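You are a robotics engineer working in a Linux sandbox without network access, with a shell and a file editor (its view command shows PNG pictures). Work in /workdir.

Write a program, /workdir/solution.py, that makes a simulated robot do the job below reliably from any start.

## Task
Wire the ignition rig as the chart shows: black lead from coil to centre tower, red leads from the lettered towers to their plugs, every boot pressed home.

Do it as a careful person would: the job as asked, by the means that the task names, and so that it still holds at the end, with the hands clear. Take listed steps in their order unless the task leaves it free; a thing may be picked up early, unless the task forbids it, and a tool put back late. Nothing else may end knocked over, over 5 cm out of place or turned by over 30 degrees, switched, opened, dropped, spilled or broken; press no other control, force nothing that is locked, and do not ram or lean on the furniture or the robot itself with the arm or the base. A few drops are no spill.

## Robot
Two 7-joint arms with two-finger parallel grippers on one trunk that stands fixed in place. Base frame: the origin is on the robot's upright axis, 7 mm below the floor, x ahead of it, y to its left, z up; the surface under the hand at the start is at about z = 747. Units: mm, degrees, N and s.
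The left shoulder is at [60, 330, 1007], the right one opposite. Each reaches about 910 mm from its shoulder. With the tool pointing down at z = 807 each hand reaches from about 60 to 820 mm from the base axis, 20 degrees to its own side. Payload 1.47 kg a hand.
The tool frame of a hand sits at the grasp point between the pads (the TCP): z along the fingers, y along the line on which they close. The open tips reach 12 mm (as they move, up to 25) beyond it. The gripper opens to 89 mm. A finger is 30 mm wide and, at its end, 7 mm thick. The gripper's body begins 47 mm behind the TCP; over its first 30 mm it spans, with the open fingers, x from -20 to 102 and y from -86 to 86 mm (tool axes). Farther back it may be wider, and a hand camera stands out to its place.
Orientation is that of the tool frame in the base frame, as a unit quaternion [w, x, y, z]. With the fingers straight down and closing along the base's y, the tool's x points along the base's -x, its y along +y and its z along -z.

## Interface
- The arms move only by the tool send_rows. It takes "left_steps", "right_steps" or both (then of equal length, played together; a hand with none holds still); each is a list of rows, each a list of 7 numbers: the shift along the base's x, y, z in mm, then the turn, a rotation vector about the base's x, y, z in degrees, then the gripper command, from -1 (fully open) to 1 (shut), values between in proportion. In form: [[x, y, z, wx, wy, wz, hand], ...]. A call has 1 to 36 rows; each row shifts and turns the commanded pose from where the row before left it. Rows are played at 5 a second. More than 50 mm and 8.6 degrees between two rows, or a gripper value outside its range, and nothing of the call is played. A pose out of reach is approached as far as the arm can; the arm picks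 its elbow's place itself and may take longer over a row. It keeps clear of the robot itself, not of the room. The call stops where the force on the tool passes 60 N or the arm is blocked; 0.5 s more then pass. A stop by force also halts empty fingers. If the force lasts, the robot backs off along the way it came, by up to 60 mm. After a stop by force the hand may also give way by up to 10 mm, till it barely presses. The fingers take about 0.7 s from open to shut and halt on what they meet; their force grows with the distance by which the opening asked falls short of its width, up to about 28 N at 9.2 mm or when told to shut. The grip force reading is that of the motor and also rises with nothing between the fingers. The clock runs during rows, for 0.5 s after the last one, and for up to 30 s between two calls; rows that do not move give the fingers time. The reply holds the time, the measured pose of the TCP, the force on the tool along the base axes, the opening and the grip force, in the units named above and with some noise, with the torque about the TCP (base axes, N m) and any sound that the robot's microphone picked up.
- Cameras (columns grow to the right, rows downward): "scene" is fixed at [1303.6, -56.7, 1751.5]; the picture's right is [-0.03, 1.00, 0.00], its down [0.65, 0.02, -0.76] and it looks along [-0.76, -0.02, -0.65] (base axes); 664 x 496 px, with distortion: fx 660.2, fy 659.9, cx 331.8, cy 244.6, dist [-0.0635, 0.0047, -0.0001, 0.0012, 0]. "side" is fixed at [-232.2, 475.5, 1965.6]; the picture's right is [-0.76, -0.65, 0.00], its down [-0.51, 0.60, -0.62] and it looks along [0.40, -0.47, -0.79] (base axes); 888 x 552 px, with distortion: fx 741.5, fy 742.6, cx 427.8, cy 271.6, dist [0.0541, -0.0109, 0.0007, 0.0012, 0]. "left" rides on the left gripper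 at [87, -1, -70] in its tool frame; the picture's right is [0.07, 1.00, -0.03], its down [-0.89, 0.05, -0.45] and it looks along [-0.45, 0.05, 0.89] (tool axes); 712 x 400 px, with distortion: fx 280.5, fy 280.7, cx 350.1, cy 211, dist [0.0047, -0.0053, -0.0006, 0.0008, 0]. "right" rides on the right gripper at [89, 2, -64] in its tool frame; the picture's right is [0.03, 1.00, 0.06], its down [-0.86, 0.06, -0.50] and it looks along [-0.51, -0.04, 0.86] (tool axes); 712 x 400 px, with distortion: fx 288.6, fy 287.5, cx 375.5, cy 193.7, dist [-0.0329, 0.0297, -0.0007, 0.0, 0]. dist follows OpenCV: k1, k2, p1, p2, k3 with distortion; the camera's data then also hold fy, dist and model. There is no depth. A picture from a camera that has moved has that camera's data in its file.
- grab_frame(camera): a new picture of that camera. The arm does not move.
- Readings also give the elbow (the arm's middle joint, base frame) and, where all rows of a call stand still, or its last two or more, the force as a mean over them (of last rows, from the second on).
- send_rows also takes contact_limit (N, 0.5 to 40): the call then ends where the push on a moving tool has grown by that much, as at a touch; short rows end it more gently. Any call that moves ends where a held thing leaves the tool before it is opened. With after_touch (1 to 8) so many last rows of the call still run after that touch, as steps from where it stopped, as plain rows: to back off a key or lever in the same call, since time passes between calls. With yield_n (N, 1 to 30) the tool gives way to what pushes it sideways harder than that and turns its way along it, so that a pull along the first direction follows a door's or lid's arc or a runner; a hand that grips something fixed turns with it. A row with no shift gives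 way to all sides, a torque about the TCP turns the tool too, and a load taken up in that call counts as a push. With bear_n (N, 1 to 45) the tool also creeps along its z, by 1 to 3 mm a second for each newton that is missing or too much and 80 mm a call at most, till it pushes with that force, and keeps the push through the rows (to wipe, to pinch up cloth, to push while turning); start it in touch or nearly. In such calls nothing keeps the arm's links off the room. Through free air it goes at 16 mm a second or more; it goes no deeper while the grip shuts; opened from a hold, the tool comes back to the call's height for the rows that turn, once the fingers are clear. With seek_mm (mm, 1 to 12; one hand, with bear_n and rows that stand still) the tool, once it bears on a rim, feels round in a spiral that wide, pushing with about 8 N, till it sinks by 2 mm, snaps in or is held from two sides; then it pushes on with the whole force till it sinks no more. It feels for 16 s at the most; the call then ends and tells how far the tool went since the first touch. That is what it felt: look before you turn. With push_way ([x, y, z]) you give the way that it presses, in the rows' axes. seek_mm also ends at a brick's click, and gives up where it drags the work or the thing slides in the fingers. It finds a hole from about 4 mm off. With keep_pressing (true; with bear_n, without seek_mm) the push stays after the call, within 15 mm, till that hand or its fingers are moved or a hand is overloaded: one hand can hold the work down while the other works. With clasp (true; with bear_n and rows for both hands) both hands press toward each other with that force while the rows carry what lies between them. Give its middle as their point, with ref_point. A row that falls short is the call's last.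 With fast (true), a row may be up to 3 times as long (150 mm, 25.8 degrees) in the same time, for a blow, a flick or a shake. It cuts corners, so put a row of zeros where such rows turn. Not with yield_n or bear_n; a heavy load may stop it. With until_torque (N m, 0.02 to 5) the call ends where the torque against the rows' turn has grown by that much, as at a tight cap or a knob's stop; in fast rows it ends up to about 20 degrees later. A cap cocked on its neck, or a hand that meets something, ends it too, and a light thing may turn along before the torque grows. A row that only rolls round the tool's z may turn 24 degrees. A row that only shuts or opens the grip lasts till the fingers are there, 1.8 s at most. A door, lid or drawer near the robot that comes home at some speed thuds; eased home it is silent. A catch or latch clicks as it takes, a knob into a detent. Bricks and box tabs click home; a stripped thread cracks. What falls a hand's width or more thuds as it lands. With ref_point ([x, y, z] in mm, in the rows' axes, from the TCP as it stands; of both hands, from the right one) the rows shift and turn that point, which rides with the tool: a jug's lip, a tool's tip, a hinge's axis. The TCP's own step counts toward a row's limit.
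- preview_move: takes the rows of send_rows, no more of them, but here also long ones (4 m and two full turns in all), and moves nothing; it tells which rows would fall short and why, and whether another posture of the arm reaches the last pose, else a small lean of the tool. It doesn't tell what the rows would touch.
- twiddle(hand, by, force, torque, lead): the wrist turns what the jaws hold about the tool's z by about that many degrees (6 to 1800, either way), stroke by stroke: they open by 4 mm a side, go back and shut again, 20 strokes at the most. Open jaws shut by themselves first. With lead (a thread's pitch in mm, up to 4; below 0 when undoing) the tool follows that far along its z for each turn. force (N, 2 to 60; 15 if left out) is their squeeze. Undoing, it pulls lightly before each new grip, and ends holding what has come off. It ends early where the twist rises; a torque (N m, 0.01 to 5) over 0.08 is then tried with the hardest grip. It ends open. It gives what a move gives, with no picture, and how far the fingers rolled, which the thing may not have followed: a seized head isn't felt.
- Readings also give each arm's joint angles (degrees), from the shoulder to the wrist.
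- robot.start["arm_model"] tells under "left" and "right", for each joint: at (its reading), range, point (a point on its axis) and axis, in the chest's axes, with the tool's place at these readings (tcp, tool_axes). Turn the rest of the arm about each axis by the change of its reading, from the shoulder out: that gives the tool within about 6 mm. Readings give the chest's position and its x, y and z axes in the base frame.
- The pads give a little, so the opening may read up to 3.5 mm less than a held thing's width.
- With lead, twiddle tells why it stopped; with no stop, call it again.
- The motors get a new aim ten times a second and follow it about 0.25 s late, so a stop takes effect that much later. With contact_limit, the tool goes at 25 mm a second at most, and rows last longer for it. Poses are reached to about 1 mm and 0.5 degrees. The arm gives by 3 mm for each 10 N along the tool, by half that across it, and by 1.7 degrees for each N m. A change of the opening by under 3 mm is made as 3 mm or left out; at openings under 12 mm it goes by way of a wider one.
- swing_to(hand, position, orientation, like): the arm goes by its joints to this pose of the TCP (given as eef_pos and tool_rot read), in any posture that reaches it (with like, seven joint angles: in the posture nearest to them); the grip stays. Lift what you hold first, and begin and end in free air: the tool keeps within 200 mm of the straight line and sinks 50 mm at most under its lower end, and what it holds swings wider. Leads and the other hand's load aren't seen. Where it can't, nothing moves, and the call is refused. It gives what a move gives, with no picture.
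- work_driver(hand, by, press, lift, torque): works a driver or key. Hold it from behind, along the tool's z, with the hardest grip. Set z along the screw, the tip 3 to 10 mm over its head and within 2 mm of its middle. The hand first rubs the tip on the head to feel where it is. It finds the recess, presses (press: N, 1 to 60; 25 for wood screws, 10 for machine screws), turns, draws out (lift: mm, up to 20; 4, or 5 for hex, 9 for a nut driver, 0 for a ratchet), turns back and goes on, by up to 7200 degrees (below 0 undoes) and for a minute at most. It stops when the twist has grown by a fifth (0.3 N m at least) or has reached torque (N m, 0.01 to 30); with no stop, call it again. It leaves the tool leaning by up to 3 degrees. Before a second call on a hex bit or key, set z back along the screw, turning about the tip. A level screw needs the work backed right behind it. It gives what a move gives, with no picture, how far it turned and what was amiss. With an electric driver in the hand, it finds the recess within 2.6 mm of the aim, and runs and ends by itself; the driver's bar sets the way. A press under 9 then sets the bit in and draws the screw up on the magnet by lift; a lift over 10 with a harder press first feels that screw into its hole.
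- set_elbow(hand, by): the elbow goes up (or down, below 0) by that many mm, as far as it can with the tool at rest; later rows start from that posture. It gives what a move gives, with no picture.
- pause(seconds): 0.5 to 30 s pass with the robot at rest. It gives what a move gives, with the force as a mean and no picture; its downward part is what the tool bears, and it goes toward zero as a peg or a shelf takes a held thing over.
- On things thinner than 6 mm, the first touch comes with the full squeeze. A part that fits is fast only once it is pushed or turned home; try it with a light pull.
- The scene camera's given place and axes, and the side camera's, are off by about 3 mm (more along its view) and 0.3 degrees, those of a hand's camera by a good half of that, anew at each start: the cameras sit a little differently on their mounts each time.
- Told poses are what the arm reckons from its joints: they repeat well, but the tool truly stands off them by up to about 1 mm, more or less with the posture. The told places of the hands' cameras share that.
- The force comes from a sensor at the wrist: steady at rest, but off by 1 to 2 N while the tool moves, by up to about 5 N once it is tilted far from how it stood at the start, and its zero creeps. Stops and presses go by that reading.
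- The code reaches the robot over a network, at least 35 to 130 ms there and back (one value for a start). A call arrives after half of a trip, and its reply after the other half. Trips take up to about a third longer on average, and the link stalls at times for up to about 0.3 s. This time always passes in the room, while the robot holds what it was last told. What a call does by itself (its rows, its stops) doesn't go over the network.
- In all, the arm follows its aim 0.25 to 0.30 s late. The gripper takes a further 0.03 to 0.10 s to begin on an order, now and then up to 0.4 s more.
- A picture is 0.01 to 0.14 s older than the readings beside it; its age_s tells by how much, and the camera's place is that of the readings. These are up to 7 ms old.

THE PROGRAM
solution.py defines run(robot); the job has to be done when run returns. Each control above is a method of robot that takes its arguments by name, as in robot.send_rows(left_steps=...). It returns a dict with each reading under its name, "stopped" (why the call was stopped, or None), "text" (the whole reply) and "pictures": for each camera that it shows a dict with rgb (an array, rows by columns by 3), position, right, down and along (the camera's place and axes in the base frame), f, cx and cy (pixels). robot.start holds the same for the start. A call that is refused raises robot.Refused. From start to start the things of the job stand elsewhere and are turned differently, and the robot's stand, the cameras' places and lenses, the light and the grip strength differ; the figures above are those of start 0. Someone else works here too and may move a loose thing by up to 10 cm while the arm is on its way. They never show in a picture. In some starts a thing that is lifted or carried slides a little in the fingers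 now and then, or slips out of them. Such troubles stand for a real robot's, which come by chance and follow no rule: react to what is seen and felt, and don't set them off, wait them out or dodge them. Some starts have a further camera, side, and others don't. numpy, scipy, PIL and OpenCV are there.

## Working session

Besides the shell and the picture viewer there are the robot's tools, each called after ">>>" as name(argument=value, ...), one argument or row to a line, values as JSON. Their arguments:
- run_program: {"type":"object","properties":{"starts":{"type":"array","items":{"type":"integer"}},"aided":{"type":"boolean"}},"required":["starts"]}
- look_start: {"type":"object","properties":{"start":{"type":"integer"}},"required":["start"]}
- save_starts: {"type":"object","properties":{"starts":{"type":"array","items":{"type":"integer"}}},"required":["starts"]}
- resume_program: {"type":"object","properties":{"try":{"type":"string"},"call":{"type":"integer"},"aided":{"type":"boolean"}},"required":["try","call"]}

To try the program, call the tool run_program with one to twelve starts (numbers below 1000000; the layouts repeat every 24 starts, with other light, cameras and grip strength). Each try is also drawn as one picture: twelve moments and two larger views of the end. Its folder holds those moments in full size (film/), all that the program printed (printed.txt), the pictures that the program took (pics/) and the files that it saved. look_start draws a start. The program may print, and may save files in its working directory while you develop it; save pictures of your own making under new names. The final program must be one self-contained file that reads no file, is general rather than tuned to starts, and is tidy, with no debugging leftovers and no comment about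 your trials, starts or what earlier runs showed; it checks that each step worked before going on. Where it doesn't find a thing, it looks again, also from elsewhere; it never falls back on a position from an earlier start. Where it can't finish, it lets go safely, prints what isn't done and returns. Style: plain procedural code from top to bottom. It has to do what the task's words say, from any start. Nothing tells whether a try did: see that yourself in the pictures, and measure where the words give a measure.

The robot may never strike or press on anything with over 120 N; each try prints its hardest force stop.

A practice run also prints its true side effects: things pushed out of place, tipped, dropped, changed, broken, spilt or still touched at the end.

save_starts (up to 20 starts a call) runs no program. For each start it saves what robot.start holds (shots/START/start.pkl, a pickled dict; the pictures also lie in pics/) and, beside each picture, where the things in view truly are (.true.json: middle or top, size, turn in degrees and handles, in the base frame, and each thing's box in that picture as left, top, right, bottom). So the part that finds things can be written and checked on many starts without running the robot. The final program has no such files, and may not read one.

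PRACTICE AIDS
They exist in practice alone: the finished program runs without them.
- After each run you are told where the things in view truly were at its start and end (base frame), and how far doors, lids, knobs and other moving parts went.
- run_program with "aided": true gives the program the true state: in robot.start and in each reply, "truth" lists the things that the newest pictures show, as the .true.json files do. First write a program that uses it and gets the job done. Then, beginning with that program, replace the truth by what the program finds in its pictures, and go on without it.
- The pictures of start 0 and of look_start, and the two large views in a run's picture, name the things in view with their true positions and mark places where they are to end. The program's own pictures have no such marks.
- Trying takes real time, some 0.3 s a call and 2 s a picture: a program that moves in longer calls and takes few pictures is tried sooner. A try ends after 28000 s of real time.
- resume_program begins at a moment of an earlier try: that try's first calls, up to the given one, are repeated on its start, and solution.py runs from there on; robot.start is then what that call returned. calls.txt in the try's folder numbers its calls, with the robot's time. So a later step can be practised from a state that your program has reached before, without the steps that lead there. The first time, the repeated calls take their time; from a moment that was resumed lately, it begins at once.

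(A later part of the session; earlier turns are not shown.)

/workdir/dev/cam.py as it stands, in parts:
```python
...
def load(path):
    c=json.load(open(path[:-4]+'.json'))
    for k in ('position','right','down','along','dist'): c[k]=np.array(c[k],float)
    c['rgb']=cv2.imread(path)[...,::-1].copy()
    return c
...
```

View /workdir/v/a.png

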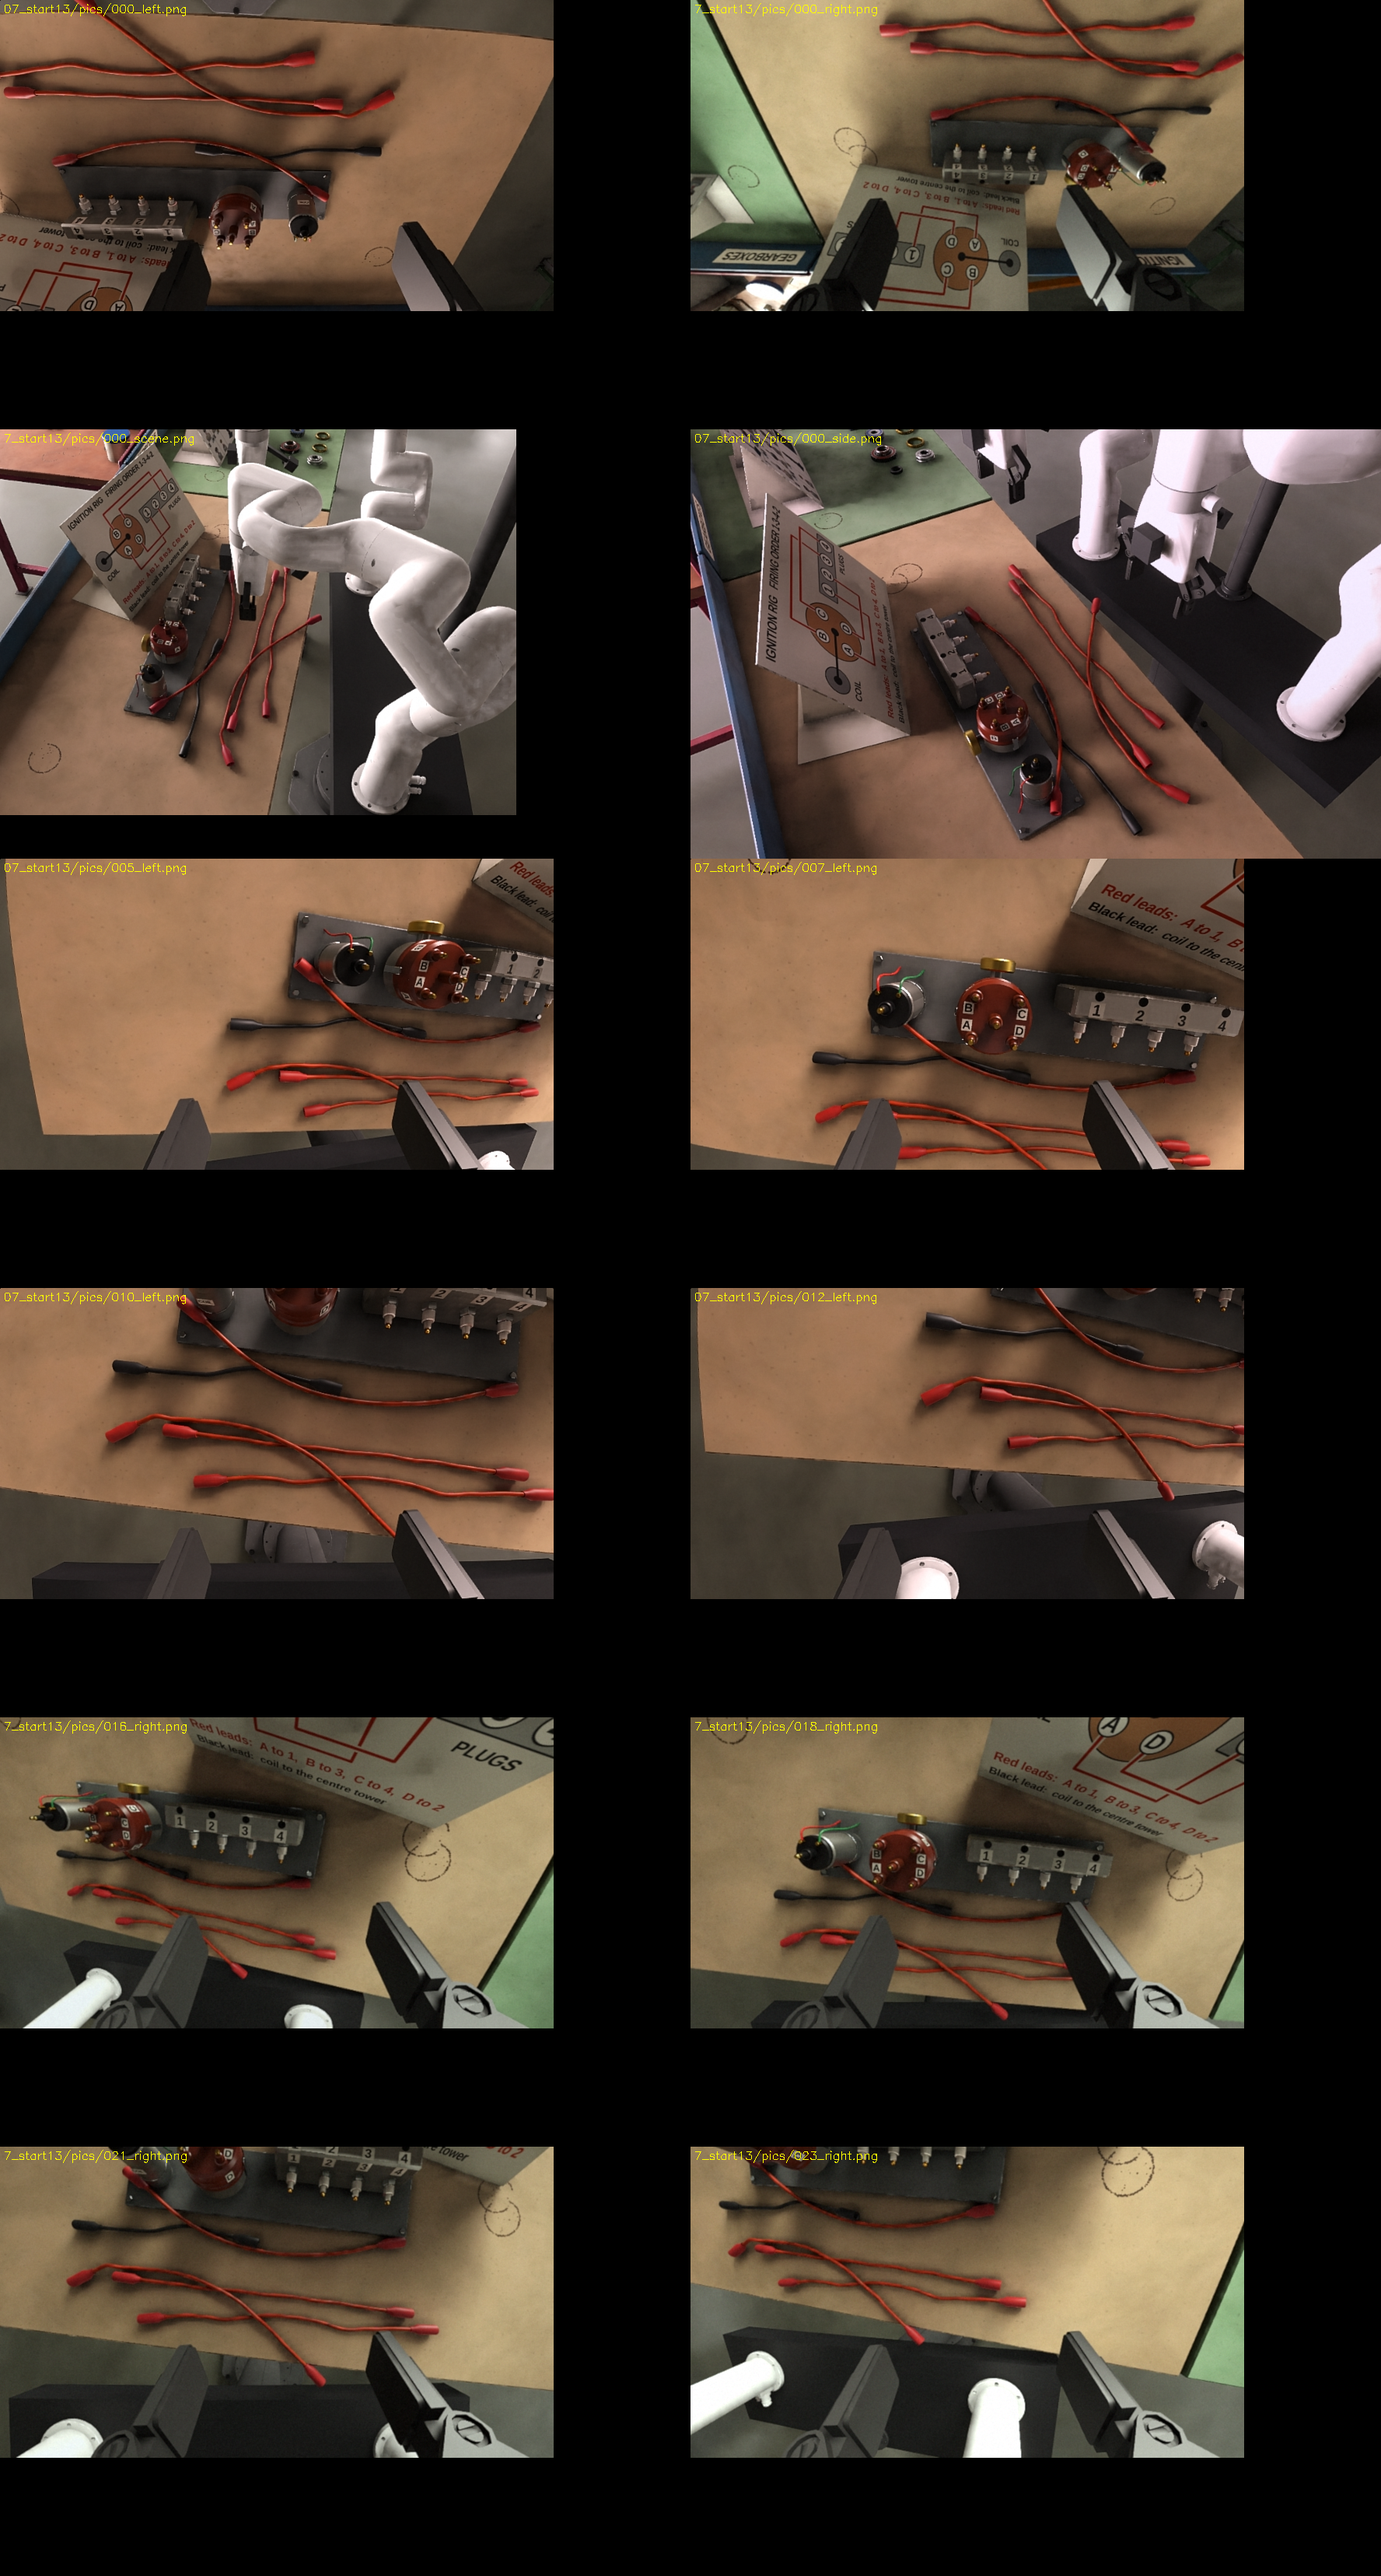

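```bash
cd /workdir; cut -c1-260 runs/005_start2/printed.txt | head -70; python3 - <<'E'
import pickle,numpy as np
st=pickle.load(open('shots/2/start.pkl','rb'))
print(st.keys()); print(st['arm_model']['left']); print({k:v for k,v in st['pictures']['left'].items() if k!='rgb'})
import json
print(json.dumps(json.load(open('shots/2/pics/000_scene.true.json')))[:1800])
for s in range(23):
    if s==12: continue
    st=pickle.load(open(f'shots/{s}/start.pkl','rb')); print(s,list(st['pictures']),st['left_eef_pos'],st['right_eef_pos'],[st['pictures'][h]['rgb'].shape[:2] for h in('left','right') if h in st['pictures']])
E
```

```text
swing left [508.3 180.4 964.3] want [ 35.6  20.9   0.   95.8 -33.7  94.3 135.5] 0.0 got [37.8, 20.8, -2.7, 96.0, -32.9, 93.7, 134.9] [ 0.1  0.3 -0.3] None 6.4
grip left 0.1 40.0 0.1 [-1.7, -0.3, -1.0]
move left [508.3 180.4 804.3] err [ 0.3 -0.2  0.8] 0.1 F [-1.4, -0.1, -0.4] w 40.0 q [35.2, 34.3, -1.1, 102.4, -34.7, 77.1, 145.5] t 9.0 []
move left [508.3 180.4 764.3] err [-0.3 -0.1 -0.1] 0.1 F [-1.6, -0.3, -1.1] w 40.0 q [35.3, 38.9, -1.5, 102.2, -35.2, 73.2, 147.8] t 11.3 []
   >> {'stopped': None, 'clock': 11.3}
grip left 1 16.5 24.5 [-1.7, -0.3, -0.8]
   boots []
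move left [508.3 180.4 864.3] err [-0.1 -0.1  0.4] 0.0 F [-1.6, -0.3, -1.2] w 16.5 q [36.2, 28.1, -1.6, 101.6, -33.7, 82.9, 141.7] t 14.2 []
   boots [([508.0, 186.0, 843.0], 1.0, 89)]
move left [508.3 180.4 964.3] err [-0.2 -0.2  0. ] 0.11 F [-1.5, -0.2, -1.6] w 16.5 q [37.2, 21.0, -1.8, 95.7, -33.2, 94.2, 135.1] t 15.6 []
   boots [([508.0, 186.0, 943.0], 1.0, 89), ([521.0, -15.0, 758.0], -56.0, 32)]
move left [619.1 160.4 957.6] err [ 0.5  0.1 -1.2] 0.25 F [1.1, -0.3, 0.6] w 16.5 q [6.2, 12.4, -0.7, 113.6, 58.4, 48.7, 77.1] t 18.8 []
move left [619.1 160.4 897.6] err [0.9 0.7 0.2] 0.18 F [1.4, 0.3, 0.4] w 16.5 q [5.7, 17.9, 0.6, 115.3, 64.4, 44.4, 68.6] t 19.8 []
swing right [525.6  83.4 885.4] want [ 55.1  60.8  -2.9 110.9  30.1 -89.   -3.6] 0.006 got [91.8, 41.9, -39.5, 126.7, -140.0, 67.8, -173.5] [ 0.1 -0.1 -0.7] None 22.7
   boots [([627.0, 142.0, 891.0], -50.0, 3), ([830.0, 151.0, 868.0], 97.0, 56)]
move left [619.1 160.4 889.6] err [-0.6  0.6  0.3] 0.22 F [1.3, -0.1, 0.1] w 16.5 q [5.6, 18.5, 0.8, 115.6, 65.2, 43.9, 67.5] t 23.8 []
0 [618.8 160.1 888.8] [1.2, -0.1, 0.4] [0.06, 0.17, -0.11] 16.5    >> {'stopped': None, 'clock': 25.0}
1 [619.5 160.3 888. ] [2.9, -0.1, 3.1] [0.02, 0.16, -0.14] 16.5    >> {'stopped': None, 'clock': 26.1}
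2 [619.7 160.5 887.8] [3.3, -0.2, 3.8] [0.01, 0.1, -0.09] 16.5    >> {'stopped': None, 'clock': 27.3}
3 [620.2 161.2 885.4] [3.9, -0.1, 3.4] [0.04, 0.07, -0.06] 16.5    >> {'stopped': None, 'clock': 28.5}
4 [620.4 161.4 884.8] [4.2, 0.4, 4.2] [0.06, 0.07, -0.05] 16.5    >> {'stopped': None, 'clock': 29.7}
5 [620.6 161.2 884.2] [3.4, 0.3, 5.9] [0.04, 0.07, -0.05] 16.5    >> {'stopped': None, 'clock': 30.9}
6 [620.7 161.2 883.9] [3.3, 0.7, 6.5] [-0.01, 0.11, -0.11] 16.5    >> {'stopped': None, 'clock': 32.1}
7 [621.1 161.4 883. ] [2.5, 0.7, 8.9] [-0.01, 0.11, -0.09] 16.5    >> {'stopped': None, 'clock': 33.3}
8 [621.8 161.6 880.4] [4.6, 0.6, 7.0] [-0.03, 0.05, -0.06] 16.5    >> {'stopped': None, 'clock': 34.5}
9 [621.7 161.6 880.4] [3.9, 0.7, 8.2] [-0.04, 0.06, -0.06] 16.5    >> {'stopped': None, 'clock': 35.7}
10 [621.8 161.7 880. ] [2.7, 1.0, 10.8] [-0.06, 0.09, -0.1] 16.5    >> {'stopped': None, 'clock': 36.8}
11 [621.8 161.8 879.6] [1.5, 1.4, 12.3] [-0.11, 0.07, -0.08] 16.5    >> {'stopped': None, 'clock': 38.0}
12 [621.7 161.8 879.3] [0.9, 1.7, 14.0] [-0.14, 0.13, -0.15] 16.5    >> {'stopped': None, 'clock': 39.2}
13 [621.7 161.8 879.1] [0.1, 1.8, 15.4] [-0.17, 0.12, -0.15] 16.5    >> {'stopped': None, 'clock': 40.4}
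14 [621.6 162.  878.7] [-1.5, 2.5, 18.2] [-0.23, 0.11, -0.15] 16.5    >> {'stopped': None, 'clock': 41.6}
15 [621.6 162.  878.4] [-2.3, 2.5, 19.9] [-0.24, 0.12, -0.16] 16.5    >> {'stopped': None, 'clock': 42.8}
16 [621.7 162.  877.9] [-3.0, 2.9, 21.5] [-0.26, 0.15, -0.19] 16.5    >> {'stopped': None, 'clock': 44.0}
17 [621.7 161.9 874.2] [-1.2, 2.3, 17.6] [-0.26, 0.14, -0.17] 16.5    >> {'stopped': None, 'clock': 45.2, 'heard': 'snap'}
18 [621.7 162.  874.2] [-2.6, 2.8, 19.7] [-0.34, 0.12, -0.16] 16.5    >> {'stopped': None, 'clock': 46.4}
19 [621.7 162.  874.1] [-3.2, 3.1, 21.5] [-0.36, 0.15, -0.19] 16.5    >> {'stopped': None, 'clock': 47.6}
20 [621.7 162.1 874. ] [-4.7, 3.6, 24.6] [-0.41, 0.18, -0.24] 16.5    >> {'stopped': None, 'clock': 48.8}
21 [621.7 162.1 874. ] [-5.6, 3.8, 26.1] [-0.43, 0.16, -0.24] 16.5    >> {'stopped': None, 'clock': 50.0}
   boots [([629.0, 143.0, 869.0], -50.0, 1), ([828.0, 171.0, 844.0], 106.0, 55)]
dict_keys(['stopped', 'text', 'clock', 'left_eef_pos', 'left_tool_rot', 'left_force', 'left_moment', 'left_grip_width', 'left_grasp_force', 'left_joint angles', 'left_elbow', 'right_eef_pos', 'right_tool_rot', 'right_force', 'right_moment', 'right_grip_width', 'right_grasp_force', 'right_joint angles', 'right_elbow', 'chest position', 'chest axes', 'pictures', 'arm_model'])
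{'at': [39.29, -12.92, -12.98, 119.54, -3.14, 73.06, -152.54], 'range': [[-175.0, 175.0], [-116.0, 118.0], [-175.0, 175.0], [-3.0, 181.0], [-175.0, 175.0], [-95.0, 178.0], [-175.0, 175.0]], 'point': [[60.0, 330.0, 0.0], [60.0, 330.0, 0.0], [9.3, 371.5, 285.6], [55.3, 349.1, 297.0], [367.8, 190.9, 271.4], [367.8, 190.9, 271.4], [435.4, 156.0, 174.5]], 'axis': [[0.0, 0.0, -1.0], [0.6333, 0.7739, 0.0], [0.1731, -0.1416, -0.9747], [0.4476, 0.8928, -0.0503], [-0.8486, 0.4419, 0.2909], [0.4624, 0.8867, 0.0022], [-0.0015, -0.0017, 1.0]], 'slides': [False, False, False, False, False, False, False], 'tcp': [435.6, 156.2, 24.7], 'tool_axes': [[-1.0, 0.0015, -0.0015], [0.0015, 1.0, 0.0017], [0.0015, 0.0017, -1.0]]}
{'position': array([ 346.6,  161.1, 1099. ]), 'right': array([-0.0416,  0.9991, -0.0087]), 'down': array([0.8901, 0.0411, 0.4539]), 'along': array([ 0.4538,  0.0112, -0.891 ]), 'f': 298.4, 'cx': 346.8, 'cy': 206.7, 'fy': 298.1, 'dist': array([-0.0549,  0.0249,  0.0011,  0.0005,  0.    ]), 'model': 'radial', 'age_s': 0.032}
{"time_s": 0.0, "things": [{"name": "black ignition lead", "centre": [521.0, 42.0, 739.0], "corners": [[509.0, 166.0, 743.0], [516.0, -80.0, 743.0], [516.0, -80.0, 743.0], [509.0, 166.0, 743.0]], "top_z": 743.0, "box": [254, 283, 284, 362]}, {"name": "black lead boot", "centre": [508.0, 186.0, 743.0], "size": [17.0, 17.0, 45.0], "yaw": 0.0, "tilt": 89, "foot_top_z": [732.0, 754.0], "box": [244, 361, 258, 384]}, {"name": "black lead boot", "centre": [508.0, -98.0, 743.0], "size": [17.0, 17.0, 45.0], "yaw": -23.0, "tilt": 90, "foot_top_z": [731.0, 755.0], "box": [281, 271, 299, 286]}, {"name": "red ignition lead", "centre": [334.0, -38.0, 739.0], "corners": [[347.0, 196.0, 743.0], [303.0, -270.0, 743.0], [303.0, -270.0, 743.0], [347.0, 196.0, 743.0]], "top_z":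 743.0, "box": [341, 245, 395, 386]}, {"name": "red lead boot", "centre": [349.0, 217.0, 743.0], "size": [17.0, 17.0, 45.0], "yaw": -5.0, "tilt": 90, "foot_top_z": [731.0, 754.0], "box": [331, 385, 346, 410]}, {"name": "red lead boot", "centre": [298.0, -290.0, 743.0], "size": [17.0, 17.0, 45.0], "yaw": -13.0, "tilt": 90, "foot_top_z": [731.0, 754.0], "box": [392, 234, 404, 248]}, {"name": "red ignition lead", "centre": [369.0, -49.0, 739.0], "corners": [[334.0, -280.0, 743.0], [334.0, -280.0, 743.0], [379.0, 184.0, 743.0], [379.0, 184.0, 743.0]], "top_z": 743.0, "box": [324, 242, 383, 378]}, {"name": "red lead boot", "centre": [379.0, 205.0, 743.0], "size": [17.0, 17.0, 45.0], "yaw": 1.0, "tilt": 90, "foot_top_z": [731.0, 754.0], "box": [316, 377, 329, 401]}, {"name": "red lead boot", "centre": [332.0, -301.0, 743.0], "size": [17.0, 17.0, 45.0], "yaw": -6.0, "tilt": 90, "foot_top_z": [731.0, 754.0], "box": [379, 231, 389, 243]}, {"name": "red ignition lead", "centre": [398.0, -118.0, 739.0], "corners": [[408.0, 117.
0 ['scene', 'right', 'left', 'side'] [528.1, 76.4, 1113.9] [366.5, -282.5, 1085.2] [(400, 712), (400, 712)]
1 ['scene', 'right', 'left', 'side'] [358.0, 158.9, 1137.6] [411.2, -212.2, 1057.8] [(400, 712), (400, 712)]
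2 ['scene', 'right', 'left', 'side'] [435.4, 156.5, 1031.7] [548.2, -338.2, 1023.4] [(400, 712), (400, 712)]
3 ['scene', 'right', 'left', 'side'] [462.3, 29.2, 1002.5] [479.7, -308.3, 1036.3] [(400, 712), (400, 712)]
4 ['scene', 'right', 'left', 'side'] [368.6, 132.3, 1085.3] [365.8, -139.9, 1112.9] [(400, 712), (400, 712)]
5 ['scene', 'right', 'left', 'side'] [384.3, 76.0, 1117.8] [398.8, -235.7, 1098.1] [(400, 712), (400, 712)]
6 ['scene', 'right', 'left', 'side'] [454.0, 90.6, 1029.8] [406.1, -221.7, 1077.5] [(400, 712), (400, 712)]
7 ['scene', 'right', 'left', 'side'] [412.0, 210.9, 1052.3] [370.9, -126.0, 1081.5] [(400, 712), (400, 712)]
8 ['scene', 'right', 'left', 'side'] [376.1, 110.6, 1089.2] [452.6, -187.1, 1024.0] [(400, 712), (400, 712)]
9 ['scene', 'right', 'left', 'side'] [365.5, 140.4, 1083.5] [420.3, -194.3, 1069.5] [(400, 712), (400, 712)]
10 ['scene', 'right', 'left', 'side'] [441.6, 137.7, 1041.5] [408.5, -216.7, 1040.3] [(400, 712), (400, 712)]
11 ['scene', 'right', 'left', 'side'] [352.1, 170.8, 1113.3] [430.8, -169.3, 1032.9] [(400, 712), (400, 712)]
13 ['scene', 'right', 'left', 'side'] [369.3, 129.8, 1104.1] [400.9, -231.2, 1104.8] [(400, 712), (400, 712)]
14 ['scene', 'right', 'left', 'side'] [441.7, 140.7, 1033.1] [402.2, -229.7, 1093.0] [(400, 712), (400, 712)]
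15 ['scene', 'right', 'left', 'side'] [419.3, 195.3, 1095.3] [380.5, -93.1, 1059.5] [(400, 712), (400, 712)]
16 ['scene', 'right', 'left', 'side'] [430.6, 170.1, 1043.3] [332.1, -208.1, 1121.9] [(400, 712), (400, 712)]
17 ['scene', 'right', 'left', 'side'] [371.6, 123.0, 1087.2] [433.6, -162.3, 1057.5] [(400, 712), (400, 712)]
18 ['scene', 'right', 'left', 'side'] [441.7, 138.7, 1060.9] [365.9, -138.4, 1100.4] [(400, 712), (400, 712)]
19 ['scene', 'right', 'left', 'side'] [415.4, 205.0, 1052.1] [374.4, -115.4, 1103.5] [(400, 712), (400, 712)]
20 ['scene', 'right', 'left', 'side'] [429.6, 172.4, 1041.6] [405.5, -222.7, 1045.7] [(400, 712), (400, 712)]
21 ['scene', 'right', 'left', 'side'] [430.9, 169.4, 1053.6] [414.5, -205.4, 1088.6] [(400, 712), (400, 712)]
22 ['scene', 'right', 'left', 'side'] [367.6, 281.0, 1091.7] [381.6, -88.2, 1114.0] [(400, 712), (400, 712)]
```

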